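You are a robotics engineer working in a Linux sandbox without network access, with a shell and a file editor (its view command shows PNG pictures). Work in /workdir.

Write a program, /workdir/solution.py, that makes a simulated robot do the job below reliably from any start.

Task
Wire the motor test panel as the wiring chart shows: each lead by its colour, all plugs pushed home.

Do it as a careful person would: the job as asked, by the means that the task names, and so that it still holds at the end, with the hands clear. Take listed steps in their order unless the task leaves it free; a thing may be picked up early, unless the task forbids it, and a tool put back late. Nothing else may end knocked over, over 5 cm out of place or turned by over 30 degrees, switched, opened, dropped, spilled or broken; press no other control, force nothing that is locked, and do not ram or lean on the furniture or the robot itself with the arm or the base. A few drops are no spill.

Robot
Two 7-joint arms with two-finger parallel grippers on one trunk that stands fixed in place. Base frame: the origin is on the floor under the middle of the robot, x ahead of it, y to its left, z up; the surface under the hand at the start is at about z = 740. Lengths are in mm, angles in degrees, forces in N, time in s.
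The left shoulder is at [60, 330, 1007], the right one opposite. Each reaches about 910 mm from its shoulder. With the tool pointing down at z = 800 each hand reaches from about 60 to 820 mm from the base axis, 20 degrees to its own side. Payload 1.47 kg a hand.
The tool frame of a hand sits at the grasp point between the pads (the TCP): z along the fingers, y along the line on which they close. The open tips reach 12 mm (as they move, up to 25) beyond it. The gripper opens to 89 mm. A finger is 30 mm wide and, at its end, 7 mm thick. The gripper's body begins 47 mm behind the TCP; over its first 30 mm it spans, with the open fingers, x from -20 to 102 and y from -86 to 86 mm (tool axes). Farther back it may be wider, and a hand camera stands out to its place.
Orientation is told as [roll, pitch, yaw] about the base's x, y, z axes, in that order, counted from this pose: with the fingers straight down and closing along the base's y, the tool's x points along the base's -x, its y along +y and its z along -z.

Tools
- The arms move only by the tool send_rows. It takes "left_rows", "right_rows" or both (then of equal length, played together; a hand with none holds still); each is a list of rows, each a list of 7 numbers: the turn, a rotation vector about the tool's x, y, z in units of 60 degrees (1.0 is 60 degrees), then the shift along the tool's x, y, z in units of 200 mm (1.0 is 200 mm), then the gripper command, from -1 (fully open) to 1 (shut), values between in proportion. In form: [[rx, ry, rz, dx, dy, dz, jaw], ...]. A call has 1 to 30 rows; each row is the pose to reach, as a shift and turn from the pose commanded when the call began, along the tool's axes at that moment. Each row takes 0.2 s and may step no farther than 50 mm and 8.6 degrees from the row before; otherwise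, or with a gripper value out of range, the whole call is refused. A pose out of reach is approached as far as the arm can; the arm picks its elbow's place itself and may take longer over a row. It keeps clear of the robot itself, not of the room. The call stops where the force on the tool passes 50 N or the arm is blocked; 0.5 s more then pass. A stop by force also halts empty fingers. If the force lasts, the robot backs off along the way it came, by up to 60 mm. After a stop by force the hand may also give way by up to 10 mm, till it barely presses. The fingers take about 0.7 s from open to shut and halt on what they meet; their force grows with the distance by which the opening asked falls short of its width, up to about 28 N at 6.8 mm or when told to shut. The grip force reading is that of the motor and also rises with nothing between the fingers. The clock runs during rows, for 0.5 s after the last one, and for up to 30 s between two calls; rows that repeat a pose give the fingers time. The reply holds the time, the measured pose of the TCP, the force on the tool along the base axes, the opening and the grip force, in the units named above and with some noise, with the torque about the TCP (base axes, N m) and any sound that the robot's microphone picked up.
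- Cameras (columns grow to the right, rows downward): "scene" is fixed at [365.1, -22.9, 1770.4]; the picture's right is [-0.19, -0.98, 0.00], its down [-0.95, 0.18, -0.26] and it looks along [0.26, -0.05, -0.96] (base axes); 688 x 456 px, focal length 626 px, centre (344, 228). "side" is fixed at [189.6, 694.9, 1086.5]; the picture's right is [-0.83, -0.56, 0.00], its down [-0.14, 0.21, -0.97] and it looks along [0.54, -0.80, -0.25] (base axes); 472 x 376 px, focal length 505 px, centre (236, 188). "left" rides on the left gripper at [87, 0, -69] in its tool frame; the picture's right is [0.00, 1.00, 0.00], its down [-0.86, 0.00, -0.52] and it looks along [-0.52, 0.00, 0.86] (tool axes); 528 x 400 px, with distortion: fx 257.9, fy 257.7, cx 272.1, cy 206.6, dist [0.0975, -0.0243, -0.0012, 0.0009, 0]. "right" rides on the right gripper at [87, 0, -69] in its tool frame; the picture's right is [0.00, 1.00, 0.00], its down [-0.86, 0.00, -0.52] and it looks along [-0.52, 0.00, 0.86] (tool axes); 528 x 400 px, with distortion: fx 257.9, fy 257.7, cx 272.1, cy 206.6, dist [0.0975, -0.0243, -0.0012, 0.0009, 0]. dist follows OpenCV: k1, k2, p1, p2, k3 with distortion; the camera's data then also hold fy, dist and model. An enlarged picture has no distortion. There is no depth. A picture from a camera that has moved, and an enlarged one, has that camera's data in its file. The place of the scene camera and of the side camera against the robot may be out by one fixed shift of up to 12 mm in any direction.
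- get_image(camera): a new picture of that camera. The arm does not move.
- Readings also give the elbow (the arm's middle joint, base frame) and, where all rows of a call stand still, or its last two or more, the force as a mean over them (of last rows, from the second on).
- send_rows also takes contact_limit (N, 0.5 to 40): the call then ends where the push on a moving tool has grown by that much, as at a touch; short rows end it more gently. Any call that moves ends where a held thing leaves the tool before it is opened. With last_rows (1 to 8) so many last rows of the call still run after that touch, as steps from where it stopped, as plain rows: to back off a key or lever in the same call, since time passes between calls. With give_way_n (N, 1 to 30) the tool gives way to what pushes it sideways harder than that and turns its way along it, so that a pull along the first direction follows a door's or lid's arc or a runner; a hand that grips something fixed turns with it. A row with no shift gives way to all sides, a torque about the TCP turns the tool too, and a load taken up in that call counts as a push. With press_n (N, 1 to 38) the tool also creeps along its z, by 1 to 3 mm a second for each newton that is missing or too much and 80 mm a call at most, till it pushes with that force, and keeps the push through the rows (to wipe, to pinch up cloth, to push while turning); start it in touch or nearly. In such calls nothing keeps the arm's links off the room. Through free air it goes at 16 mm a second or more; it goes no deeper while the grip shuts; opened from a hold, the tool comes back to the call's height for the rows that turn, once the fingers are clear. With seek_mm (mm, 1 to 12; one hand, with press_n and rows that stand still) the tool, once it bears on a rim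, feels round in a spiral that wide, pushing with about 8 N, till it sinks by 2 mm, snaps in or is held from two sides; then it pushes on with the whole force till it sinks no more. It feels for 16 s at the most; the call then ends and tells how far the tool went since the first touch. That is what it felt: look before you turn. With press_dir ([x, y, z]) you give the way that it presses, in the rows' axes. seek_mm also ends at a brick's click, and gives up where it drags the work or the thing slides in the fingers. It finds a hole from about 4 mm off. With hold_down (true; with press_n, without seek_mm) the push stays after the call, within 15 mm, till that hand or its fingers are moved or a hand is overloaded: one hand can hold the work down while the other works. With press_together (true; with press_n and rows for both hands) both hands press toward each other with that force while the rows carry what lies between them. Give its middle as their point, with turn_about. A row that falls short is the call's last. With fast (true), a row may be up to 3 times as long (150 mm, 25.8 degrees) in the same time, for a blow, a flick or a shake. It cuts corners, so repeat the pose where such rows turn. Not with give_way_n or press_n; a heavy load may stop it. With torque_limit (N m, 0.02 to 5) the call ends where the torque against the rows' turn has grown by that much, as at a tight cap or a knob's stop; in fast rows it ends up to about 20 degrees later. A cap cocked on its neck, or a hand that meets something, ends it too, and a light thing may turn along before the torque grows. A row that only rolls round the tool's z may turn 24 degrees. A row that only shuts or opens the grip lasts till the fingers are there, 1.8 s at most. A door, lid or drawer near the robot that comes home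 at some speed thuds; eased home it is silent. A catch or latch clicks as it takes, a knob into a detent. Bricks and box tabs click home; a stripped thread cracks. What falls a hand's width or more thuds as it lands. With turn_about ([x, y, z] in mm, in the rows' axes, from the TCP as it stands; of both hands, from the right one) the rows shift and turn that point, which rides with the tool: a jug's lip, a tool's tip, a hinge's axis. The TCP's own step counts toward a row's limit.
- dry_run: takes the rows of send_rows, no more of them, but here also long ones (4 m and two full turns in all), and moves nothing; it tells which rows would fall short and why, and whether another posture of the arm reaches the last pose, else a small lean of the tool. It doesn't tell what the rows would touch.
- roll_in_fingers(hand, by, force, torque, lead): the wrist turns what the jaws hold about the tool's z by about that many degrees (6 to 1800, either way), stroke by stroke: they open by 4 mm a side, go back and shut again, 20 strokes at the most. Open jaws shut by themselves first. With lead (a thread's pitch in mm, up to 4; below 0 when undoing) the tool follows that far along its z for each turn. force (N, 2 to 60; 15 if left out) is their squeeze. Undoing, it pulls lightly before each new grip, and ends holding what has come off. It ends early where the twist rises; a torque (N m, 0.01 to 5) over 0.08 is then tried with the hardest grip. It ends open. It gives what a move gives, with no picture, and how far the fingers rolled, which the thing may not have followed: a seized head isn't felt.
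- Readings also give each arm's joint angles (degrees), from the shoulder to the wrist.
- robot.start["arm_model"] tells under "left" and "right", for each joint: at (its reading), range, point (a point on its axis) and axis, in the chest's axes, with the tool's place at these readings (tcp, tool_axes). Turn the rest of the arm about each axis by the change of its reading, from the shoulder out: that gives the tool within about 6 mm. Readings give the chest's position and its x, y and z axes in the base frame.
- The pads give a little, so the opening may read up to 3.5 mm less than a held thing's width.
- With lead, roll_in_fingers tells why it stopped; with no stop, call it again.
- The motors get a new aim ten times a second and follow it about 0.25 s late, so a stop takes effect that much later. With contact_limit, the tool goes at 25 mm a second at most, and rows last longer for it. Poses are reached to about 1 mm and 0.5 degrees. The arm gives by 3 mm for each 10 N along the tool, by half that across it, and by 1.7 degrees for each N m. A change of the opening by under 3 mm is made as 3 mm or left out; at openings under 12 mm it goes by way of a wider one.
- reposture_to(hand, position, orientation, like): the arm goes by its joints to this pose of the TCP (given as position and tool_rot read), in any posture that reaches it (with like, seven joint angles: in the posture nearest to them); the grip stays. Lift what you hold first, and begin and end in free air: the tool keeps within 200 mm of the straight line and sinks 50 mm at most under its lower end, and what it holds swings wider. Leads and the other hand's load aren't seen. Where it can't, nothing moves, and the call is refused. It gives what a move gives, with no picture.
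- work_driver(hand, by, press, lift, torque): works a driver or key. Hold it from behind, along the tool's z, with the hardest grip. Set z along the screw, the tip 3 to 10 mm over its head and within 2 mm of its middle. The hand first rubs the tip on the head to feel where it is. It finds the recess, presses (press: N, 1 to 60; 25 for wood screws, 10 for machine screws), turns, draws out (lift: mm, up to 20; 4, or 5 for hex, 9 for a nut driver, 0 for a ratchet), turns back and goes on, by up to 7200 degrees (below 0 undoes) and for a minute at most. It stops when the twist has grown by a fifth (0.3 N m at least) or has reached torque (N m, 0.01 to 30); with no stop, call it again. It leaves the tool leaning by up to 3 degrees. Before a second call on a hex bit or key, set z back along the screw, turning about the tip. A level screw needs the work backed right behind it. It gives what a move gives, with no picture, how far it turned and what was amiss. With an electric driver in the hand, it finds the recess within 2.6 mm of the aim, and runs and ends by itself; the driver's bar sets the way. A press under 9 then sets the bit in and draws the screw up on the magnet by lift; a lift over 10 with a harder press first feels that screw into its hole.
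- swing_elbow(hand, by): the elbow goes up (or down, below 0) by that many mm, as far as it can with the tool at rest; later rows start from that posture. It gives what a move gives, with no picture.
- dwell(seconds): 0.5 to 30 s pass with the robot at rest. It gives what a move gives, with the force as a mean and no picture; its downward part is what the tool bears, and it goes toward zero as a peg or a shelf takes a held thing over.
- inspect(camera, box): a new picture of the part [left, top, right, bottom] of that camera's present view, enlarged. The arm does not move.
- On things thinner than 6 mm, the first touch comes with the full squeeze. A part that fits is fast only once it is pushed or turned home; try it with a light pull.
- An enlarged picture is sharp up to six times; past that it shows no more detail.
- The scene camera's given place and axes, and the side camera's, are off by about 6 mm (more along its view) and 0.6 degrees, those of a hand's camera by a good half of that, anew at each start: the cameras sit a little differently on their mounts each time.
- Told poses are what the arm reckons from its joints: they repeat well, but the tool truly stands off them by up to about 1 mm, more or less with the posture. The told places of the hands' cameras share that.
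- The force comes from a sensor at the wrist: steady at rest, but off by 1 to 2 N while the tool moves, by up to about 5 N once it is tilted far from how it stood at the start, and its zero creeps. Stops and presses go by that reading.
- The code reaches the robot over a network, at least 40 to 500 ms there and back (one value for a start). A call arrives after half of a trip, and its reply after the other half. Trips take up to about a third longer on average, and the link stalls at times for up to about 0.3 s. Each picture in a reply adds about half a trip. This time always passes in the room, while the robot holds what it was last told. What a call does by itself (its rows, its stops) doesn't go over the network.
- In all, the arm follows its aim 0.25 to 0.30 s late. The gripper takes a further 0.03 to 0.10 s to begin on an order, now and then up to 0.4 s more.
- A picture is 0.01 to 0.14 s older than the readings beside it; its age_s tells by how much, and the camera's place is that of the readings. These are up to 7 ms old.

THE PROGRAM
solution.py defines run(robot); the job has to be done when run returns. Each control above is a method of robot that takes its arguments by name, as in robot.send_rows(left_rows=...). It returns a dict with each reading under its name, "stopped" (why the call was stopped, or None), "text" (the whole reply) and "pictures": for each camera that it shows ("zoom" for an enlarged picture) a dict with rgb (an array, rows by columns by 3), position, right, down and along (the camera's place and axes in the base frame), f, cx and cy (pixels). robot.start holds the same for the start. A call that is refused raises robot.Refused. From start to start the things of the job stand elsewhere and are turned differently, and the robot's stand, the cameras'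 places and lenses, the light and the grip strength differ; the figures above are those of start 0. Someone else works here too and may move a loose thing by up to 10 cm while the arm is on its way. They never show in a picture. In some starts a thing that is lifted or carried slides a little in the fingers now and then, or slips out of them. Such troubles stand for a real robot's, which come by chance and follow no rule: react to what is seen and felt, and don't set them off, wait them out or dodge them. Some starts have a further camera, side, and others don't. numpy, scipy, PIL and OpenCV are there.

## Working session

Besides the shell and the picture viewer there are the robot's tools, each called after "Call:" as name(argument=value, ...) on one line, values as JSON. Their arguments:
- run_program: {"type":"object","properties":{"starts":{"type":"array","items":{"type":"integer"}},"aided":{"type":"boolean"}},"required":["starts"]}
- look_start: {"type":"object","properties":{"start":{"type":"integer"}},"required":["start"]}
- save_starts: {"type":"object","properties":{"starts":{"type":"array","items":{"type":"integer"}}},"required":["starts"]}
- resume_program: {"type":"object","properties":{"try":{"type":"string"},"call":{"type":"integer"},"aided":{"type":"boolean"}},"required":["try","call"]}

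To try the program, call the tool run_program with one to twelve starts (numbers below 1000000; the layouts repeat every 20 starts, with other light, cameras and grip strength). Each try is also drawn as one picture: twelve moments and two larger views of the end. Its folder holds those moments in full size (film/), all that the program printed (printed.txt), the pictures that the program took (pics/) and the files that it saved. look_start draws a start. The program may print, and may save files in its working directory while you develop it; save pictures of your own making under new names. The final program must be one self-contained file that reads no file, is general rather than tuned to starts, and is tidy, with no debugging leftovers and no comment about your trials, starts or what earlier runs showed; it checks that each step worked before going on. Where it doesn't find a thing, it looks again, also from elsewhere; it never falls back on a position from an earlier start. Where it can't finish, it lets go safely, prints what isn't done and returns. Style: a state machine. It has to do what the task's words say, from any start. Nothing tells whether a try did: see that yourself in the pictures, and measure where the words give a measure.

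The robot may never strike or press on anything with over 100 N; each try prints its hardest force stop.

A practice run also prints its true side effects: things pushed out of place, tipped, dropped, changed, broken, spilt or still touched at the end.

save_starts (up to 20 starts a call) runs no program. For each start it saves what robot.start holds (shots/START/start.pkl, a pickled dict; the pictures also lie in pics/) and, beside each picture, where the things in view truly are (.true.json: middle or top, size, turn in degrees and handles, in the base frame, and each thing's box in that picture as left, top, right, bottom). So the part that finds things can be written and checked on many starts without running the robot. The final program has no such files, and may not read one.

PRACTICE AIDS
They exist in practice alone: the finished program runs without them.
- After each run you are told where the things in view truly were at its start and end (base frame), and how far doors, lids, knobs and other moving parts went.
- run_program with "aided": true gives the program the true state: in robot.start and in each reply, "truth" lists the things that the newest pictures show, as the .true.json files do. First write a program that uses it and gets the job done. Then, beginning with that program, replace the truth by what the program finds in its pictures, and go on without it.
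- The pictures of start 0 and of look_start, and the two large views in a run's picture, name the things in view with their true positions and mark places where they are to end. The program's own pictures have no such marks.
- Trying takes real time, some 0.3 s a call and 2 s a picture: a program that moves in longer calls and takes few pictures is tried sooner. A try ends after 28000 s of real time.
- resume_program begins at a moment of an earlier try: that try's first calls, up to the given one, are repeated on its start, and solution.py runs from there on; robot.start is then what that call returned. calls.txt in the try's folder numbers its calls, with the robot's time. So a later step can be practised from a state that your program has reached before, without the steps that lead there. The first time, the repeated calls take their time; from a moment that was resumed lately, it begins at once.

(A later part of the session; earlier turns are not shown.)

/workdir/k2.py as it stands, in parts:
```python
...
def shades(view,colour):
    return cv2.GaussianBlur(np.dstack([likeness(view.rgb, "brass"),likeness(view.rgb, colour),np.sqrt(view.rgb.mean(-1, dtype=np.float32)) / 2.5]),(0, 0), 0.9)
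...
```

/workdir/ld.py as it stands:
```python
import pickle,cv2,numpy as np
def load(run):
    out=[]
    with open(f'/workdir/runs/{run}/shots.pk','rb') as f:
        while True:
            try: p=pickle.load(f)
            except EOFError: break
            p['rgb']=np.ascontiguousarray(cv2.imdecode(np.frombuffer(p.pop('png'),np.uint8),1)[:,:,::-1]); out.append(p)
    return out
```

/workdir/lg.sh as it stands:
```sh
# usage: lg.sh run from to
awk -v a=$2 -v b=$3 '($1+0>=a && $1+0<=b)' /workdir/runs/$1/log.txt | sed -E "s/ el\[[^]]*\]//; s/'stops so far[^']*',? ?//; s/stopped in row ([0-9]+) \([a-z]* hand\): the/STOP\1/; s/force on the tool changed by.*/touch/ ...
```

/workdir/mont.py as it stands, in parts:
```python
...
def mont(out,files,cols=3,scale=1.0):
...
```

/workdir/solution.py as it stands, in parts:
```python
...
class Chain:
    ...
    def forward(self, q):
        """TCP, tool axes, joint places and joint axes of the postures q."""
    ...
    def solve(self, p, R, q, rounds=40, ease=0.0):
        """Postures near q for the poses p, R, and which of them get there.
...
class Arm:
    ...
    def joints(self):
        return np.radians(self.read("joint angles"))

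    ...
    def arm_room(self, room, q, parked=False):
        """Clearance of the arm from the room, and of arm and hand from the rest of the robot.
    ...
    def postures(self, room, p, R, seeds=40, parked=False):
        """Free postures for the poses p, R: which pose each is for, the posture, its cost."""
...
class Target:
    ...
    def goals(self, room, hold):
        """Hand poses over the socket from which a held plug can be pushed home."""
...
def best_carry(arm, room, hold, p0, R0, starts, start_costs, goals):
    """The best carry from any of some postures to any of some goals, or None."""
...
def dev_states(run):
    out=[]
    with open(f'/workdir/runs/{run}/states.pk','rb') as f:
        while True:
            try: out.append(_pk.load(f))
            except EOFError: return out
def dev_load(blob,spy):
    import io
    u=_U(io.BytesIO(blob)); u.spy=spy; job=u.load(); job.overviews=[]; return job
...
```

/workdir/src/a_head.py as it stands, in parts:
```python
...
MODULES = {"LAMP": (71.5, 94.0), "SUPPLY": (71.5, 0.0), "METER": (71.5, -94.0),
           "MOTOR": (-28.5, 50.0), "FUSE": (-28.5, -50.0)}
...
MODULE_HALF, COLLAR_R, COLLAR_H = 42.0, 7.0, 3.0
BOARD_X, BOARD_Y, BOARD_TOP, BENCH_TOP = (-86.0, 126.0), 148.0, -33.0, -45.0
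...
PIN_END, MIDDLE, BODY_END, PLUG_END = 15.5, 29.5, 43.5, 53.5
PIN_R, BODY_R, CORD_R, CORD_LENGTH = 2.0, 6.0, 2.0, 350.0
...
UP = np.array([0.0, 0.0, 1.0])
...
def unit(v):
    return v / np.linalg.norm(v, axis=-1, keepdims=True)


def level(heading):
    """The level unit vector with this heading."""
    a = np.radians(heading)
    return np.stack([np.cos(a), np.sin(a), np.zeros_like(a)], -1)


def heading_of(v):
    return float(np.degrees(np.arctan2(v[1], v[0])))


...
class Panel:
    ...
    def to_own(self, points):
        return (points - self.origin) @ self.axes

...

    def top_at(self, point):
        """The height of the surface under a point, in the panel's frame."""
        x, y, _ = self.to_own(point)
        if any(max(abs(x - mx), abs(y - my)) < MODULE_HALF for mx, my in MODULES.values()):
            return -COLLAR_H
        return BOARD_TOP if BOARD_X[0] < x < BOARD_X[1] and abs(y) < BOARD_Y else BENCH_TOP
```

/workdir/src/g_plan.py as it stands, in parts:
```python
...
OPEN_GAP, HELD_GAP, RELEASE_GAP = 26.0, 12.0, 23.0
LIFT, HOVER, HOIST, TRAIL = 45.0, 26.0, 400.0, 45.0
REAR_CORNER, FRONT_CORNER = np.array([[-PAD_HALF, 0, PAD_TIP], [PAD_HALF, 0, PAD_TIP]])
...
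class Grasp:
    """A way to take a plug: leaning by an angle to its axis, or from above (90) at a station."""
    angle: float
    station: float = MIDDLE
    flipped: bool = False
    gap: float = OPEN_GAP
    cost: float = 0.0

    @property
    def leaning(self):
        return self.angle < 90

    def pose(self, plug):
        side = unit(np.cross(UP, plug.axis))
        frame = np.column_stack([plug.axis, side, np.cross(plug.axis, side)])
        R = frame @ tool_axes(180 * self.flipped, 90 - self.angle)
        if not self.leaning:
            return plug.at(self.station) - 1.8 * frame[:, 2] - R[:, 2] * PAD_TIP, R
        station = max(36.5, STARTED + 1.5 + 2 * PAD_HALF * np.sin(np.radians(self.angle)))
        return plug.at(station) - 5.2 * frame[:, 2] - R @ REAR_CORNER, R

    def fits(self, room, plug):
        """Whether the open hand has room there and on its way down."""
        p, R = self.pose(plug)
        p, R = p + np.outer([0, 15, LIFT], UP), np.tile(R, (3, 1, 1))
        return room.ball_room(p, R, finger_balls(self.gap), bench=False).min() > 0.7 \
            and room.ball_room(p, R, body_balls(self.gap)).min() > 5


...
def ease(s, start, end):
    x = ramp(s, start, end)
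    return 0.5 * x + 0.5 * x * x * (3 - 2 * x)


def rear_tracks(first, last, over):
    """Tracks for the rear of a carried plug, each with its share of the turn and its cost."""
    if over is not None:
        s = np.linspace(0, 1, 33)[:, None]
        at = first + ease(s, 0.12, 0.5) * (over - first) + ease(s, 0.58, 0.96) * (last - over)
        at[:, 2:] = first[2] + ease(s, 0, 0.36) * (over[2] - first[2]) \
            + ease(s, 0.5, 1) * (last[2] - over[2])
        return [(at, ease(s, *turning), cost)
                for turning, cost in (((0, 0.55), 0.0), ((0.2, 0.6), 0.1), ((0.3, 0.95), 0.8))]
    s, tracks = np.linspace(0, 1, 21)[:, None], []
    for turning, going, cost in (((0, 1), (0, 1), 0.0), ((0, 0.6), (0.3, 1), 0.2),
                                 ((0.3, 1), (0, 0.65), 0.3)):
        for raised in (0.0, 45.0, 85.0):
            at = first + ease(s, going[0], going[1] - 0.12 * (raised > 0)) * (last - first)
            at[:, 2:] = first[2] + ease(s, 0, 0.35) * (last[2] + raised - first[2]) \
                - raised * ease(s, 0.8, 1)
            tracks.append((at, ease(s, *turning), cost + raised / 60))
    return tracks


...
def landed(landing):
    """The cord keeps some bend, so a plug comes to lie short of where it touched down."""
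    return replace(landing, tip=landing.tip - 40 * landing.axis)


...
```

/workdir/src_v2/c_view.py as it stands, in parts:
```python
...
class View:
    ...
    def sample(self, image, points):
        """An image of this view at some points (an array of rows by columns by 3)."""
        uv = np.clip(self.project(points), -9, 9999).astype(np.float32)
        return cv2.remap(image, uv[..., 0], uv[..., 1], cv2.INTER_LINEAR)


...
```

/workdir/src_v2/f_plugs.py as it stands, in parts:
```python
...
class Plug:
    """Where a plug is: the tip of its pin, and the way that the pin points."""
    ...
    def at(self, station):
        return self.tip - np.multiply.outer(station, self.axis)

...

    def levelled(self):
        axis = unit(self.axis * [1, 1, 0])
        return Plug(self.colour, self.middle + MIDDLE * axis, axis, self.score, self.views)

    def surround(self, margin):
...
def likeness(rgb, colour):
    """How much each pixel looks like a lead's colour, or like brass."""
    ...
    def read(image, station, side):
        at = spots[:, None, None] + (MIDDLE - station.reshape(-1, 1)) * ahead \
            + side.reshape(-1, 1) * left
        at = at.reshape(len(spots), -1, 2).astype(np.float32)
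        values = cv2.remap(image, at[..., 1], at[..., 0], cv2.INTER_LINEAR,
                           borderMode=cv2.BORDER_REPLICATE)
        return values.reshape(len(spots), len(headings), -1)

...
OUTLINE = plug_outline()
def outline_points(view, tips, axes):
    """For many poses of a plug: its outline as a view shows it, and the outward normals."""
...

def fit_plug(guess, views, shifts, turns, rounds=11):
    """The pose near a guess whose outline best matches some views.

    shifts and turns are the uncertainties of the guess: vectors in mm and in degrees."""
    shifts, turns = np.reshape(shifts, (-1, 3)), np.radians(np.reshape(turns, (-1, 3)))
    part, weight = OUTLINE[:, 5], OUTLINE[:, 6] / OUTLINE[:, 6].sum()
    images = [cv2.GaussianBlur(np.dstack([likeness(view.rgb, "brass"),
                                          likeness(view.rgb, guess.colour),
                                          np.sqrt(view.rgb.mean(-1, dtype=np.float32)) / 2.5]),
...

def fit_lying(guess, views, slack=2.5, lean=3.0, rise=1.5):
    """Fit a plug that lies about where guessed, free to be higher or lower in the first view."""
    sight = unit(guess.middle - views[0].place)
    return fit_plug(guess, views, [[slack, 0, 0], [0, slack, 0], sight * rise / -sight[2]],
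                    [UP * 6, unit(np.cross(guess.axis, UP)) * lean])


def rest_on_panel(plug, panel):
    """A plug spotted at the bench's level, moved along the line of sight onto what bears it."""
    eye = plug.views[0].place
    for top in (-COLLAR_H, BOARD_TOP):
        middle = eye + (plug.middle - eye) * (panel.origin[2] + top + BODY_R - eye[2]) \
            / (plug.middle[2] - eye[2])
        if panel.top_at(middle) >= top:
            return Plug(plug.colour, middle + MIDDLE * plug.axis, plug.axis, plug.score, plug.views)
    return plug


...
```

```bash
cd /workdir && cp -r src src_v3 && python3 - <<'EOF'
import re
def sub(f,a,b):
    s=open(f).read(); assert s.count(a)==1,(f,a,s.count(a)); open(f,'w').write(s.replace(a,b))
f='src/a_head.py'
sub(f,'''    def top_at(self, point):
        """The height of the surface under a point, in the panel's frame."""
        x, y, _ = self.to_own(point)
        if any(max(abs(x - mx), abs(y - my)) < MODULE_HALF for mx, my in MODULES.values()):
            return -COLLAR_H
        return BOARD_TOP if BOARD_X[0] < x < BOARD_X[1] and abs(y) < BOARD_Y else BENCH_TOP
''','''    def top_at(self, point):
        """The height of the surface under a point: a module, the board or the bench."""
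        x, y, _ = self.to_own(point)
        if any(max(abs(x - mx), abs(y - my)) < MODULE_HALF for mx, my in MODULES.values()):
            return self.origin[2] - COLLAR_H
        if BOARD_X[0] < x < BOARD_X[1] and abs(y) < BOARD_Y:
            return self.origin[2] + BOARD_TOP
        return self.bench
''')
f='src/f_plugs.py'
sub(f,'''    def levelled(self):
        axis = unit(self.axis * [1, 1, 0])
        return Plug(self.colour, self.middle + MIDDLE * axis, axis, self.score, self.views)
''','''    @property
    def pitch(self):
        return float(np.degrees(np.arcsin(self.axis[2])))

    def bedded(self, top):
        """The plug set right down on a surface at that height, if it was seen nearly on it."""
        axis = unit(self.axis * [1, 1, abs(self.pitch) > 2.3])
        plug = replace(self, tip=self.middle + MIDDLE * axis, axis=axis)
        clear = (plug.at([1.5, PIN_END, BODY_END])[:, 2] - [PIN_R, BODY_R, BODY_R]).min() - top
        return replace(plug, tip=plug.tip - UP * clear) if -4 < clear < 2.8 else self
''')
s=open(f).read()
a=s.index('def fit_plug('); b=s.index('def fit_lying(')
s=s[:a]+'''def shades(view, colour):
    """A view's likeness to brass, its likeness to a lead's colour, and its lightness."""
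    layers = [likeness(view.rgb, "brass"), likeness(view.rgb, colour),
              np.sqrt(view.rgb.mean(-1, dtype=np.float32)) / 2.5]
    return cv2.GaussianBlur(np.dstack(layers), (0, 0), 0.9)


def outline_match(view, image, tips, axes, bands):
    """For many poses of a plug: how clear an edge there is at each point of its outline."""
    points, normals = outline_points(view, tips, axes)
    pin, total = OUTLINE[:, 5] == 0, 0.0
    for band in bands:
        inward = np.where(pin, min(band, 1.3), band)[:, None]
        step = view.sample(image, points - inward * normals) \\
            - view.sample(image, points + band * normals)
        colour = np.clip(np.where(pin, step[..., 0], step[..., 1]), -0.2, 1)
        total = total + np.tanh(1.3 * colour + 0.4 * np.abs(step[..., 2]) * (band < 0.6))
    return total / len(bands)


def fit_plug(guess, views, shifts, turns, rounds=11):
    """The pose near a guess whose outline best matches some views.

    shifts and turns are the uncertainties of the guess: vectors in mm and in degrees."""
    shifts, turns = np.reshape(shifts, (-1, 3)), np.radians(np.reshape(turns, (-1, 3)))
    part, weight = OUTLINE[:, 5], OUTLINE[:, 6] / OUTLINE[:, 6].sum()
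    images = [shades(view, guess.colour) for view in views]

    def poses(x):
        axes = unit(guess.axis + np.cross(x[:, len(shifts):] @ turns, guess.axis))
        return guess.at(24.0) + x[:, :len(shifts)] @ shifts + 24 * axes, axes

    def contrasts(x, bands):
        return np.mean([outline_match(view, image, *poses(x), bands)
                        for view, image in zip(views, images)], axis=0)

    random, size = np.random.default_rng(0), len(shifts) + len(turns)
    mean, spread = np.zeros(size), np.eye(size)
    for k in range(rounds):
        band = 2.2 * (0.2 / 2.2) ** (k / (rounds - 1))
        x = random.multivariate_normal(mean, spread, 900 if k == 0 else 260)
        score = contrasts(x, (band, 2 * band) if k > 2 else (band,)) @ weight \\
            - 0.004 * (x ** 2).sum(1)
        elite = x[np.argsort(-score)[:26]]
        spread = 0.75 * np.cov(elite.T) * 1.3 + 0.25 * spread * (k > 0)
        mean = elite.mean(0)
    match = contrasts(mean[None], (1.0,))[0]
    pin, body = match[part == 0].mean(), match[(part == 1) | (part == 2)].mean()
    tip, axis = poses(mean[None])
    return Plug(guess.colour, tip[0], axis[0], float(np.sqrt(max(pin, 0) * max(body, 0))), views)


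def fit_standing(views, socket, colour):
    """How far a plug stands proud of a socket, going by its collar, and how clearly it is seen."""
    slips, heights = np.arange(-2.5, 2.6, 0.5), np.arange(0.0, 16.1, 0.5)
    rises = slips[0] - 1.0 + 0.5 * np.arange(len(slips) + len(heights) - 1)  # blur shortens it
    weight = OUTLINE[:, 6] * np.array([0, 1, 0.3, 1.5])[OUTLINE[:, 5].astype(int)]
    matches = []
    for view in views:
        image, sight = shades(view, colour), unit(view.place - socket)
        aside = socket + slips[:, None, None] * unit(np.cross(UP, sight))
        tips = (aside + (rises[:, None] - PIN_END) * UP).reshape(-1, 3)
        body = outline_match(view, image, tips, np.tile(-UP, (len(tips), 1)), (0.5, 1.0))
        body = (body @ weight / weight.sum()).reshape(len(slips), -1)
        rays = level(heading_of(sight) + np.arange(-80.0, 81.0, 16.0))
        rim = (aside + (slips[:, None] - COLLAR_H) * UP).reshape(-1, 1, 3) + COLLAR_R * rays
        step = view.sample(image, rim + 0.9 * rays) - view.sample(image, rim - 0.9 * rays)
        collar = np.tanh(step[..., 2] / 2).mean(1).reshape(len(slips), -1) \\
            - 0.015 * (slips[:, None] ** 2 + slips ** 2)
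        matches.append([(collar - collar.max() + body[:, k:k + len(slips)]).max()
                        for k in range(len(heights))])
    match = np.sqrt((np.maximum(matches, 0) ** 2).mean(0))
    return float(heights[match.argmax()]), float(match.max())


'''+s[b:]
open(f,'w').write(s)
sub(f,'''    for top in (-COLLAR_H, BOARD_TOP):
        middle = eye + (plug.middle - eye) * (panel.origin[2] + top + BODY_R - eye[2]) \\
            / (plug.middle[2] - eye[2])
        if panel.top_at(middle) >= top:
            return Plug(plug.colour, middle + MIDDLE * plug.axis, plug.axis, plug.score, plug.views)
''','''    for top in panel.origin[2] + np.array([-COLLAR_H, BOARD_TOP]):
        middle = eye + (plug.middle - eye) * (top + BODY_R - eye[2]) / (plug.middle[2] - eye[2])
        if panel.top_at(middle) > top - 1:
            return replace(plug, tip=middle + MIDDLE * plug.axis)
''')
f='src/g_plan.py'
sub(f,'return plug.at(self.station) - 1.8 * frame[:, 2]','return plug.at(self.station) - 2.8 * frame[:, 2]')
sub(f,'''        at = first + ease(s, 0.12, 0.5) * (over - first) + ease(s, 0.58, 0.96) * (last - over)
        at[:, 2:] = first[2] + ease(s, 0, 0.36) * (over[2] - first[2]) \\
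            + ease(s, 0.5, 1) * (last[2] - over[2])
''','''        at = first + ease(s, 0.12, 0.5) * (over - first) + ease(s, 0.62, 0.97) * (last - over)
        at[:, 2:] = first[2] + ease(s, 0, 0.38) * (over[2] - first[2]) \\
            + ease(s, 0.48, 1) * (last[2] - over[2])
''')
sub(f,'45.0, 26.0, 400.0, 45.0','45.0, 26.0, 450.0, 45.0')
sub(f,'landing.tip - 40 * landing.axis','landing.tip - 110 * landing.axis')
EOF
(timeout 550 python3 p2.py 0 1 2 > a.out 2>&1 &  timeout 550 python3 p2.py 4 7 9 > b.out 2>&1; wait); cat a.out b.out
```

```text
start 0 [640. -30. 785.   0.] [array([  10.,  -47.,  -10.,  133.,   -7.,   94., -132.]), array([-105.,  -80.,   32.,  127.,   40.,  125.,  152.])]
  red    [ 501. -177.] h-180 (1s) r a45 c3.9(1.4) FUSE IN lean 105 land -120 (3s) | r a35 c0.4(0.0) SUPPLY OUT lean -90
  black  [633. 300.] h-150 (1s) l a90 c7.2(1.1) MOTOR OUT LAY [565. 180.] h-135 (1s) | l a35 c0.5(0.0) SUPPLY IN lean 90
  blue   [ 687. -235.] h 163 (2s) r a90 c11.5(4.3) METER IN LAY [ 625. -240.] h112 (4s) | r a45 c4.9(0.0) LAMP OUT lean 150
  yellow [477. 111.] h 156 (2s) r a55 c3.6(1.8) FUSE OUT lean -135 land 130 (3s) | l a35 c1.7(0.0) LAMP IN lean 90
  green  [ 604. -389.] h 174 (2s) r a90 c8.8(2.0) MOTOR IN LAY [ 565. -300.] h135 (4s) | r a35 c0.9(0.0) METER OUT lean -120
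start 1 [540. -80. 785.   0.] [array([   2.,  -46.,   -5.,  133.,   -4.,   93., -137.]), array([  29.,  -50.,  -20.,  132.,  -15.,   96., -121.])]
  red    [ 371. -246.] h 156 (2s) r a35 c2.8(1.4) FUSE IN lean 15 land -120 (0s) | r a35 c0.7(0.0) SUPPLY OUT lean -90
  black  [432. 171.] h 161 (2s) l a35 c4.0(1.2) MOTOR OUT lean 45 land 130 (7s) | r a35 c0.6(0.0) SUPPLY IN lean 90
  blue   [ 555. -256.] h-168 (3s) r a55 c5.6(2.3) METER IN lean -75 land -160 (0s) | r a45 c2.1(0.0) LAMP OUT lean 120
  yellow [401.  58.] h 152 (2s) r a45 c3.3(1.6) LAMP IN lean 120 land -170 (2s) | l a45 c1.3(0.0) FUSE OUT lean -150
  green  [ 431. -344.] h-155 (5s) r a45 c3.6(1.9) METER OUT lean -75 land -160 (2s) | r a45 c1.9(0.0) MOTOR IN lean 150
start 2 [540.  70. 785.   0.] [array([  22.,  -49.,  -17.,  132.,  -13.,   95., -125.]), array([ -11.,  -47.,    9.,  133.,    7.,   94., -139.])]
  red    [ 448. -200.] h-167 (3s) r a35 c4.3(1.7) FUSE IN lean -15 land -120 (6s) | r a35 c1.0(0.0) SUPPLY OUT lean -90
  black  [478. 420.] h 145 (1s) l a35 c3.9(1.0) MOTOR OUT lean 135 land 90 (4s) | l a35 c0.6(0.0) SUPPLY IN lean 90
  blue   [376. -84.] h-157 (5s) r a35 c4.4(1.8) METER IN lean -60 land -160 (5s) | l a45 c1.7(0.0) LAMP OUT lean 135
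  yellow [525. 283.] h 177 (3s) l a55 c3.6(1.8) FUSE OUT lean -135 land 130 (1s) | l a35 c0.9(0.0) LAMP IN lean 90
  green  [ 582. -318.] h-145 (5s) r a55 c9.1(2.5) METER OUT lean -135 land -140 (25s) | l a45 c2.2(0.0) MOTOR IN lean 165
start 4 [590. -80. 785.   0.] [array([   2.,  -46.,   -5.,  133.,   -4.,   93., -137.]), array([  28.,  -50.,  -20.,  132.,  -15.,   96., -121.])]
  red    [ 463. -217.] h 171 (2s) r a35 c2.8(1.6) FUSE IN lean 75 land -120 (0s) | r a35 c0.6(0.0) SUPPLY OUT lean -90
  black  [532. 248.] h 164 (1s) l a55 c4.8(1.1) MOTOR OUT lean 135 land 90 (3s) | l a35 c0.5(0.0) SUPPLY IN lean 90
  blue   [ 648. -251.] h-179 (2s) r a90 c9.5(3.1) METER IN LAY [ 575. -350.] h-135 (1s) | r a55 c2.4(0.0) LAMP OUT lean 135
  yellow [656. 136.] h-176 (6s) l a90 c8.7(1.9) FUSE OUT LAY [515. 130.] h-158 (1s) | r a35 c0.5(0.0) LAMP IN lean 135
  green  [ 502. -364.] h-165 (2s) r a45 c4.4(2.3) METER OUT lean -75 land -160 (4s) | r a45 c2.8(0.0) MOTOR IN lean 180
start 7 [640.  70. 785.   0.] [array([ 65., -65., -32., 130., -31., 109., -96.]), array([ -11.,  -47.,    9.,  133.,    7.,   94., -139.])]
  red    [ 514. -215.] h 156 (1s) r a90 c7.4(1.1) FUSE IN LAY [ 535. -170.] h112 (6s) | r a35 c0.7(0.0) SUPPLY OUT lean -90
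  black  [500. 397.] h-153 (1s) l a55 c3.9(0.9) MOTOR OUT lean 180 land 110 (2s) | l a35 c0.5(0.0) SUPPLY IN lean 90
  blue   [474.  -0.] h-161 (2s) l a55 c8.5(3.6) METER IN lean -135 land -170 (2s) | l a55 c2.5(0.0) LAMP OUT lean 135
  yellow [593. 287.] h-157 (2s) l a55 c5.0(2.4) FUSE OUT lean -120 land 110 (1s) | l a45 c0.8(0.0) LAMP IN lean 105
  green  [ 600. -280.] h 176 (2s) r a55 c9.2(2.4) METER OUT lean -90 land -160 (13s) | r a45 c2.0(0.0) MOTOR IN lean 150
start 9 [590.  20. 785.   0.] [array([  42.,  -54.,  -26.,  131.,  -21.,  100., -112.]), array([   0.,  -46.,   -4.,  133.,   -3.,   93., -138.])]
  red    [ 445. -142.] h 165 (2s) r a35 c2.1(1.4) SUPPLY OUT lean 135 land -120 (0s) | l a45 c0.7(0.0) FUSE IN lean -105
  black  [502. 240.] h 161 (1s) l a55 c5.2(1.5) MOTOR OUT lean 90 land 130 (3s) | l a35 c0.8(0.0) SUPPLY IN lean 75
  blue   [ 627. -177.] h 159 (3s) r a90 c9.5(3.5) METER IN LAY [ 575. -190.] h135 (1s) | l a55 c2.6(0.0) LAMP OUT lean 135
  yellow [407. 214.] h 177 (2s) l a35 c3.1(1.3) FUSE OUT lean -135 land 130 (1s) | l a35 c1.0(0.0) LAMP IN lean 90
  green  [ 584. -329.] h-180 (2s) r a55 c6.3(2.5) METER OUT lean -75 land -170 (1s) | r a35 c1.7(0.0) MOTOR IN lean 135
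```

```bash
cd /workdir && grep -ho "heard[^']*" runs/*/log.txt | sort | uniq -c | sort -rn | head; grep -ho "stopped[^']*" runs/018*/log.txt | sed -E 's/[0-9.]+/N/g' | sort | uniq -c | sort -rn | head
```

```text
     68 heard: snap
      5 heard: thud
      3 heard: pop
    202 stopped in row N (right hand): the force on the tool changed by as much as was asked; the commanded pose now l
    157 stopped in row N (left hand): the force on the tool changed by as much as was asked; the commanded pose now li
     22 stopped in row N (left hand): the force on the tool changed by as much as was asked; the commanded pose now l
     20 stopped in row N (right hand): the force on the tool changed by as much as was asked; the commanded pose now 
      2 stopped in row N (right hand): the held thing left the tool; the commanded pose is now the measured one
      1 stopped in row N (right hand): the arm was blocked (forearm on something outside); the commanded pose is now t
      1 stopped in row N (left hand): the force on the tool passed its limit at N N (the readings are from after the 
```

```bash
cd /workdir && grep -n "arm was blocked" runs/018*/log.txt | cut -c1-420; grep -n "heard: pop" runs/*/log.txt | cut -c1-300
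```

```text
runs/018_start7/log.txt:693:693 t=1220.5 send r [525.7, -274.0, 1046.2] [-1.1, -1.7, 33.7] F[ 1.1 -0.2  0.1] g11.5 q[ 72  -8 -61 108  -8  74 159] el[  99 -359 1301] {'contact_limit': 7} ['the right forearm leant on something, up to 79 N', 'hardest press of base, trunk or arm so far: 79 N', 'stops so far: 2, the hardest at 50 N', 'stopped in row 7 (right hand): the arm was blocked (forearm on something outside); the c
runs/016_start12/log.txt:287:285 t=422.8 send r [484.2, -80.6, 829.5] [-0.5, -35.2, 75.4] F[-0.2  1.6 -0.1] g11.7 q[ 68  14 -45 135  78  36  64] el[ 134 -245 1282]  ['heard: pop']
runs/016_start2/log.txt:247:247 t=425.5 send l [591.5, 109.2, 835.0] [-0.4, -34.7, -89.7] F[-0.1  0.3  0.9] g11.6 q[-45  53  66 112 -21  37 114] el[ 269  471 1165]  ['heard: pop']
runs/016_start2/log.txt:944:942 t=1651.6 send r [490.3, 142.3, 856.8] [-1.5, -36.2, 90.6] F[ 0.  -0.6 -0.6] g7.1 q[ 77  35 -42 105  78  46  79] el[ 138 -143 1225]  ['heard: pop', 'stops so far: 1, the hardest at 50 N']
```

```bash
cd /workdir && sh lg.sh 018_start7 684 703 260; grep -n -A8 "#68[0-9]\|#69[0-9]" runs/018_start7/notes.txt | cut -c1-220 | head -30; ls runs/018_start7; python3 - <<'EOF'
from ld import *
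print([(s['n'],s['cam']) for s in load('018_start7') if 680<s['n']<705])
EOF
```

```text
684 inspect 'right', 'box': [197, 186, 344, 297]} [TAKE]
685 t=1196.4 send r [606.2, -321.3, 817.8] [-0.1, 34.9, 4.5] F[-0.3 -1.2 -1. ] g26.5 q[ 24 70 -54 50 38 111 159] {cl: 5} []
686 t=1199.4 send r [605.9, -322.9, 780.4] [0.5, 35.0, 4.8] F[-0. -1.1 -1.1] g26.5 q[ 24 72 -52 52 39 108 159] {cl: 4} []
687 t=1201.8 send r [606.0, -322.1, 770.5] [-0.1, 34.9, 4.0] F[ 0. -1.1 -0.7] g26.5 q[ 24 73 -52 52 40 107 159] {cl: 3} []
688 t=1203.2 send r [606.0, -322.1, 770.6] [-0.1, 34.9, 4.0] F[ 0. -1.1 -0.8] g11.5 q[ 24 73 -52 52 40 107 159] []
689 t=1206.2 send r [606.2, -322.0, 815.1] [-0.1, 34.9, 4.0] F[ 0.1 -1.1 -1.1] g11.5 q[ 24 69 -53 50 38 111 160] {cl: 7} []
690 inspect 'right', 'box': [161, 175, 378, 340]} [TAKE]
691 t=1211.6 send r [598.9, -325.0, 921.2] [0.0, 18.9, 17.1] F[ 0.6 -0.4 -0.3] g11.5 q[ 44 49 -66 78 33 95 142] {cl: 7} []
692 t=1212.6 repo r [599.0, -325.1, 920.7] [-0.1, 18.9, 17.1] F[ 0.3 -0.4 -0.7] g11.5 q[ 40 44 -57 79 26 92 146] like_err 1 []
693 t=1220.5 send r [525.7, -274.0, 1046.2] [-1.1, -1.7, 33.7] F[ 1.1 -0.2 0.1] g11.5 q[ 72 -8 -61 108 -8 74 159] {cl: 7} ['the right forearm leant on something, up to 79 N', 'hardest press of base, trunk or arm so far: 79 N', 'STOP7 arm was blocked (forearm o
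694 get_image 'scene'} [CARRY]
695 get_image 'right'} [CARRY]
696 get_image 'side'} [CARRY]
697 t=1227.8 send r [599.6, -324.6, 921.3] [-0.2, 18.6, 16.5] F[ 0.3 -0.7 -0.5] g11.5 q[ 39 43 -55 79 25 91 148] {cl: 10} ['hardest press of base, trunk or arm so far: 79 N', ]
698 t=1228.8 repo r [599.7, -324.7, 921.1] [-0.2, 18.6, 16.5] F[ 0.4 -0.4 -0.4] g11.5 q[ 42 47 -61 79 30 93 145] like_err 2 ['hardest press of base, trunk or arm so far: 79 N', ]
699 t=1233.8 send r [606.4, -321.1, 814.7] [-0.2, 34.6, 4.0] F[-0.3 -0.8 -1. ] g11.5 q[ 23 68 -50 52 36 109 160] {cl: 10} ['hardest press of base, trunk or arm so far: 79 N', ]
700 t=1236.8 send r [606.1, -321.4, 775.4] [-0.2, 34.6, 3.9] F[ 0.1 -1.2 -1.1] g11.5 q[ 23 71 -49 53 36 105 160] {cl: 3} ['hardest press of base, trunk or arm so far: 79 N', ]
701 t=1238.6 send r [606.0, -321.5, 770.7] [-0.2, 34.6, 3.9] F[ 0.1 -1.5 -0.6] g11.5 q[ 23 71 -49 53 37 105 160] {cl: 2.5} ['hardest press of base, trunk or arm so far: 79 N', 'STOP6 touch
702 t=1239.9 send r [606.1, -321.5, 770.7] [-0.3, 35.1, 3.9] F[-0. -1.4 -0.9] g26.5 q[ 23 72 -48 52 36 106 161] ['hardest press of base, trunk or arm so far: 79 N', ]
703 t=1241.9 send r [619.8, -321.1, 791.2] [-0.3, 35.1, 3.9] F[ 0.1 -1.3 -1. ] g26.5 q[ 17 74 -47 40 36 112 164] {cl: 4} ['hardest press of base, trunk or arm so far: 79 N', ]
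561:-- 1206s #690 CARRY green [1913]
562-   carry cost 4.3 to heading -105 top 1144
563-      * 691 stops so far: 1, the hardest at 50 N
564-      * 692 stops so far: 1, the hardest at 50 N
565-      * 693 stops so far: 2, the hardest at 50 N
566-   travel stopped 5 33 stopped in row 7 (right hand): the arm was blocked (forearm on something outside); the commanded pose is now the measured one [ 1.1 -0.2  0.1] [114.8  72.   27.1  18.8] 11.5
567:-- 1220s #696 PUT_BACK green [1947]
568-      * 697 stops so far: 2, the hardest at 50 N
569-      * 698 stops so far: 2, the hardest at 50 N
570-      * 699 stops so far: 2, the hardest at 50 N
571:-- 1234s #699 LET_GO green [1971]
572-      * 700 stops so far: 2, the hardest at 50 N
573-      * 701 stops so far: 2, the hardest at 50 N
574-   let go at [ 592.1 -323.3  749. ] h-176 p-0 err [-0.9 -0.3  3. ] tilt 90
575-      * 702 stops so far: 2, the hardest at 50 N
576-      * 703 stops so far: 2, the hardest at 50 N
577-      * 704 stops so far: 2, the hardest at 50 N
578--- 1245s #704 FIND green [1982]
579-      * 705 stops so far: 2, the hardest at 50 N
calls.txt
film
film.png
log.txt
notes.txt
pics
printed.txt
shots.pk
solution.py
states.pk
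[(682, 'right'), (684, 'right'), (690, 'right'), (694, 'scene'), (695, 'right'), (696, 'side')]
```

```bash
cd /workdir && grep "^693 " runs/018_start7/log.txt | cut -c150-900; python3 - <<'EOF'
exec(open('common.py').read())
S={s['n']:s for s in load('018_start7')}
st=pickle.load(open('shots/7/start.pkl','rb'))
ims=[]
for n in (694,696,695):
    im=cv2.resize(S[n]['rgb'][:,:,::-1],None,fx=1.5,fy=1.5); ims.append(im)
ims.append(cv2.resize(st['pictures']['scene']['rgb'][:,:,::-1],None,fx=1.5,fy=1.5))
mont('v/m.png',ims,2,0.9)
for n in (694,696): print(S[n]['position'],S[n]['along'])
print(S[694]['read'])
EOF
```

```text
mit': 7} ['the right forearm leant on something, up to 79 N', 'hardest press of base, trunk or arm so far: 79 N', 'stops so far: 2, the hardest at 50 N', 'stopped in row 7 (right hand): the arm was blocked (forearm on something outside); the commanded pose is now t']
[ 691.5   15.6 1795.4] [-0.09 -0.03 -1.  ]
[ 199.7  785.6 1108.5] [ 0.48 -0.81 -0.35]
{'stopped': 'stopped in row 7 (right hand): the arm was blocked (forearm on something outside); the commanded pose is now the measured one', 'time': 1220.5, 'left_position': [300.3, 359.6, 1097.1], 'left_tool_rot': [0.2, -0.1, 135.0], 'left_ft_force': [0.2, 0.1, 1.0], 'left_ft_torque': [-0.03, 0.03, -0.01], 'left_finger_gap': 25.9, 'left_finger_force': 0.1, 'left_joint angles': [8.5, -46.2, -9.1, 132.5, -6.5, 93.5, -43.2], 'left_elbow': [-112.9, 363.9, 1247.0], 'right_position': [525.7, -274.0, 1046.2], 'right_tool_rot': [-1.1, -1.7, 33.7], 'right_ft_force': [1.1, -0.2, 0.1], 'right_ft_torque': [0.05, 0.17, 0.03], 'right_finger_gap': 11.5, 'right_finger_force': 25.5, 'right_joint angles': [71.6, -8.0, -60.8, 108.4, -7.7, 73.7, 159.3], 'right_elbow': [98.9, -359.1, 1301.0], "right joints allow a turn about the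 tool's z of": [10.0, -360.0], 'the right forearm leant on something, up to 79 N': '', 'chest position': [0.1, -0.1, 1006.9], 'chest axes': [[1.0, 0.0, 0.0], [0.0, 1.0, 0.0001], [0.0, -0.0001, 1.0]], 'hardest press of base, trunk or arm so far': '79 N', 'stops so far': '2, the hardest at 50 N', 'stopped in row 7 (right hand)': 'the arm was blocked (forearm on something outside); the commanded pose is now the measured one'}
```

View /workdir/v/m.png

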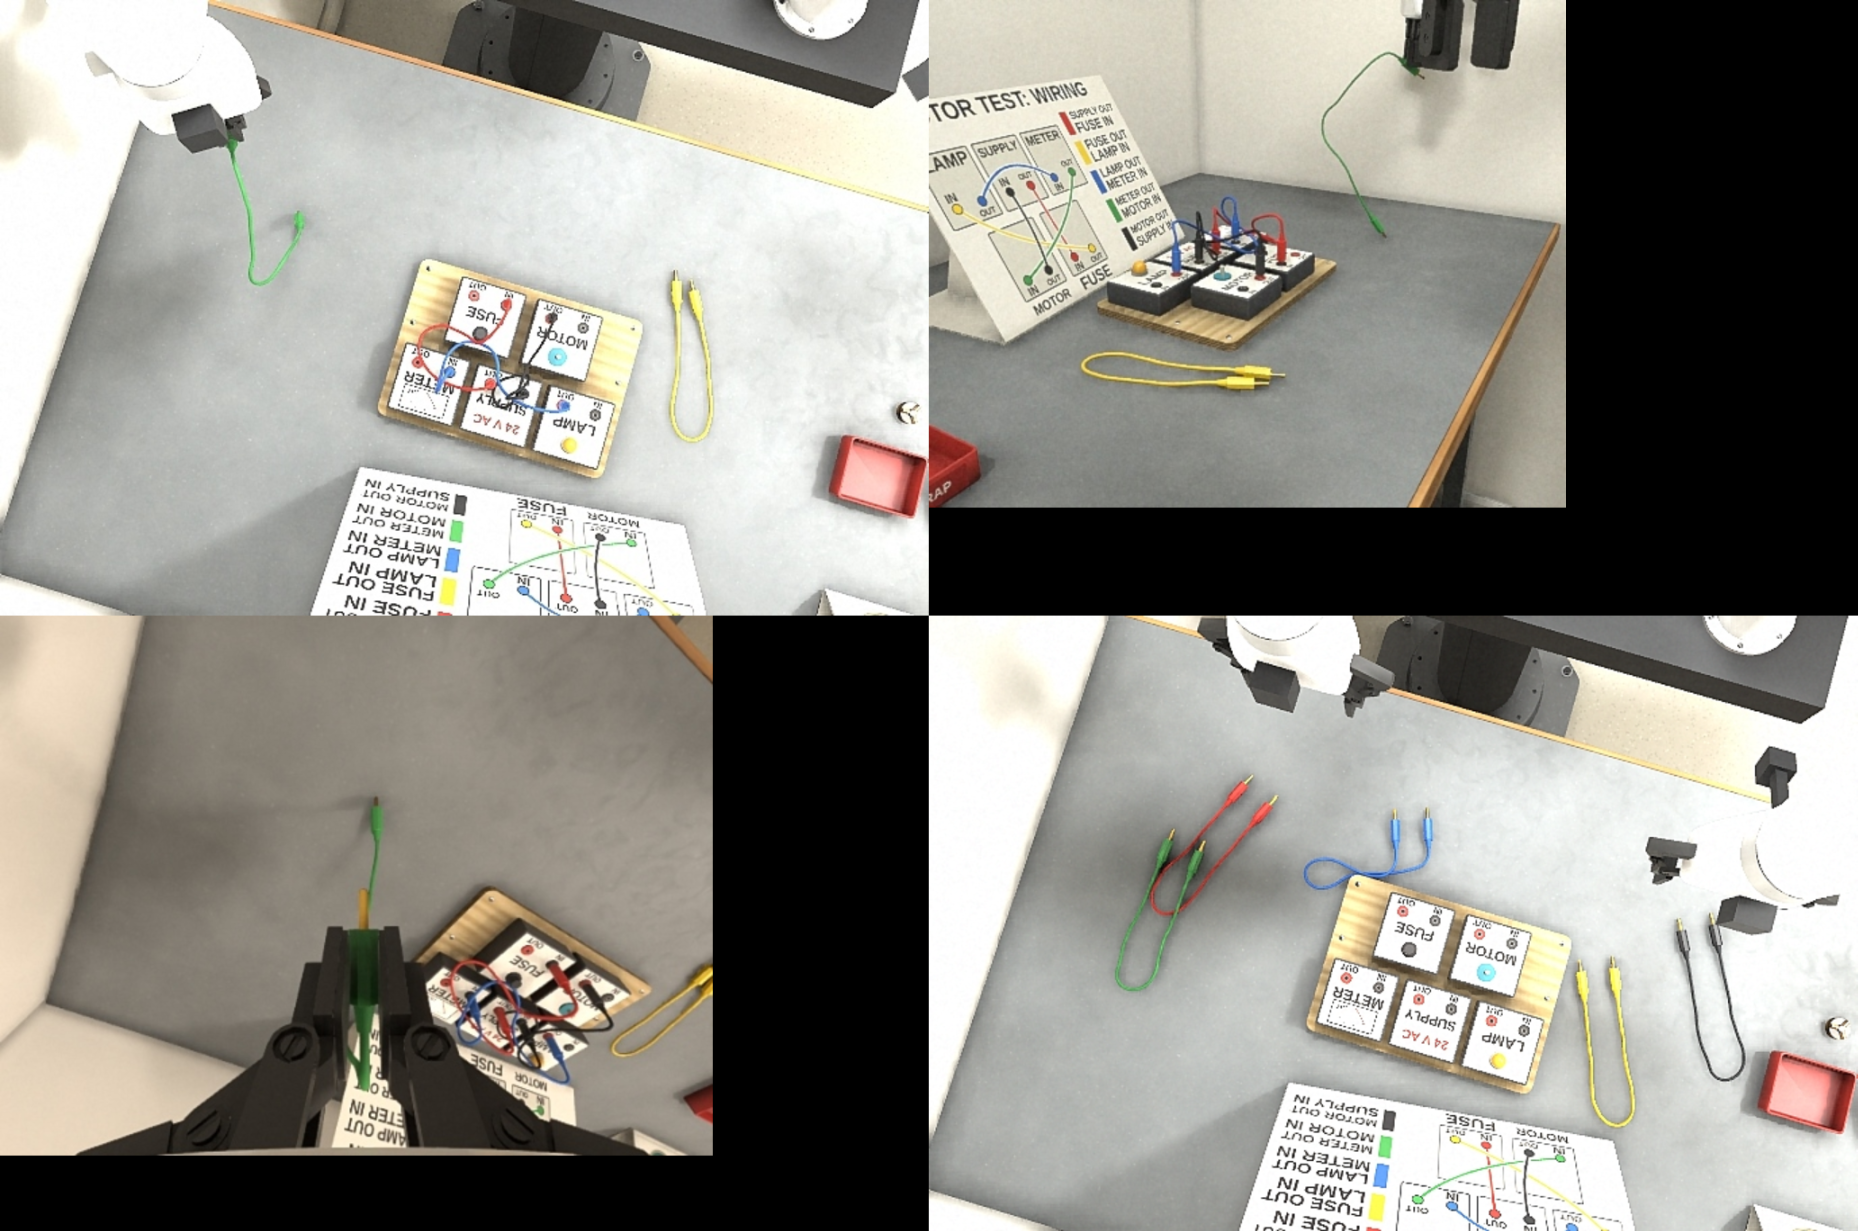

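```bash
cd /workdir && cat > k6.py <<'EOF'
import sys,re,types
src=open('runs/018_start7/solution.py').read()
m=types.ModuleType('sol'); sys.modules['sol']=m; exec(src,m.__dict__); globals().update({k:v for k,v in m.__dict__.items() if not k.startswith('__')})
blob=[b for k,s,b in dev_states('018_start7') if k==690 and s=='CARRY'][0]
job=dev_load(blob,None); arm=job.arm
print(np.degrees(arm.chain.low),np.degrees(arm.chain.high))
way=best_carry(arm,job.room,job.hold,*arm.pose,arm.joints[None],np.zeros(1),job.course.target.goals(job.room,job.hold))
for k in range(0,14): print(k,way.places[k],np.degrees(way.postures[k]),arm.arm_room(job.room,way.postures[k]),arm.chain.forward(way.postures[k])[2][0,3])
q=np.radians([40,44,-57,79,26,92,146])
print('free run')
for k in range(5,9):
    q,r=arm.chain.solve(way.places[k],way.axes[k],q,5); print(k,np.degrees(q),r,arm.arm_room(job.room,q),arm.chain.forward(q)[2][0,3])
q=np.radians([71.6, -8.0, -60.8, 108.4, -7.7, 73.7, 159.3]); print(arm.arm_room(job.room,q),arm.chain.forward(q)[2][0,3])
EOF
python3 k6.py; sed -n 1,60p t3.py
```

```text
[-175. -116. -175.   -3. -175.  -95. -175.] [175. 118. 175. 181. 175. 178. 175.]
0 [ 606.2 -322.   815.1] [ 23.5  69.2 -52.8  50.5  37.8 110.8 159.6] [90.6] [ 338.3 -254.6 1081.3]
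1 [ 605.1 -322.7  833.5] [ 28.3  65.2 -55.6  58.   37.  107.  155.6] [97.7] [ 325.8 -236.3 1103.1]
2 [ 603.9 -323.6  858.1] [ 33.2  60.5 -58.7  65.2  36.  103.1 151.4] [103.3] [ 309.2 -220.4 1127.6]
3 [ 602.6 -324.9  887.8] [ 38.3  55.3 -61.9  71.8  34.7  99.  147. ] [106.5] [ 289.  -208.4 1153.3]
4 [ 599.5 -325.   920.9] [ 43.8  49.5 -65.5  78.3  33.3  94.7 142.7] [107.5] [ 264.3 -200.4 1180.5]
5 [ 583.7 -315.3  956.2] [ 53.3  41.7 -70.9  87.6  31.   89.4 139.2] [112.9] [ 223.8 -193.  1214.4]
6 [ 563.8 -302.4  992.2] [ 65.6  32.8 -78.5  96.1  27.6  84.1 137.2] [114.9] [ 176.  -198.6 1247.5]
7 [ 540.8 -286.8 1027.7] [ 84.3  23.4 -91.8 103.6  23.   79.2 136.9] [112.4] [ 123.7 -221.  1276.5]
8 [ 515.5 -269.2 1061.2] [ 110.1   21.6 -115.2  109.7   23.5   77.1  133.7] [112.4] [  74.9 -231.8 1287.5]
9 [ 489.  -250.  1091.5] [ 121.6   29.2 -129.3  114.1   31.6   79.2  125.1] [118.8] [  35.  -211.7 1278.9]
10 [ 462.  -230.  1117.3] [ 128.8   35.6 -138.5  117.8   38.4   82.   118.2] [121.5] [   0.4 -199.9 1267.9]
11 [ 435.5 -209.6 1137.2] [ 134.    41.1 -145.2  121.4   44.2   84.7  112.6] [121.7] [ -29.7 -194.  1256. ]
12 [ 410.3 -189.7 1143.6] [ 138.    46.4 -149.9  126.4   50.1   86.7  107.4] [121.3] [ -56.6 -189.2 1241.8]
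13 [ 387.  -170.8 1141.1] [ 140.7   51.4 -152.9  132.    55.9   88.5  102.4] [121.] [ -79.5 -184.9 1226.2]
free run
5 [[ 48.8  34.9 -61.1  88.2  23.2  86.2 144.3]] [ True] [105.1] [ 219.  -218.4 1232.5]
6 [[ 60.   23.7 -66.9  96.8  18.   80.6 144. ]] [ True] [104.6] [ 170.2 -235.7 1266.9]
7 [[ 78.1   6.6 -76.1 104.5   6.   75.2 150. ]] [ True] [63.1] [ 119.5 -295.4 1296.5]
8 [[ 77.9 -18.6 -62.1 110.3 -15.2  74.4 164.5]] [ True] [-44.3] [  90.8 -408.3 1292.4]
[0.9] [  98.8 -359.  1300.6]
exec(open('lib0.py').read())
s=pickle.load(open('shots/0/start.pkl','rb')); a=Arm(s,'right'); rng=np.random.default_rng(0)
def n_ok(p,R):
    q,e=a.ik(np.array(p,float),R,rng.uniform(a.lo,a.hi,(60,7)),it=40); P=a.fk(q)[2]
    ok=(e<2e-3)&(P[:,3,2]>950)&(P[:,4,2]>830)
    return ok.sum()
for name,tilt,z in[('grasp55',55,768),('insert35',-35,815)]:
  for hd in range(0,360,45):
    print(name,hd)
    for x in[700,620,540,460,380]:
        print('  ',x,' '.join('%2d'%n_ok([x,y,z],toolR(hd,tilt)) for y in[200,100,0,-100,-200,-300,-400]))
```

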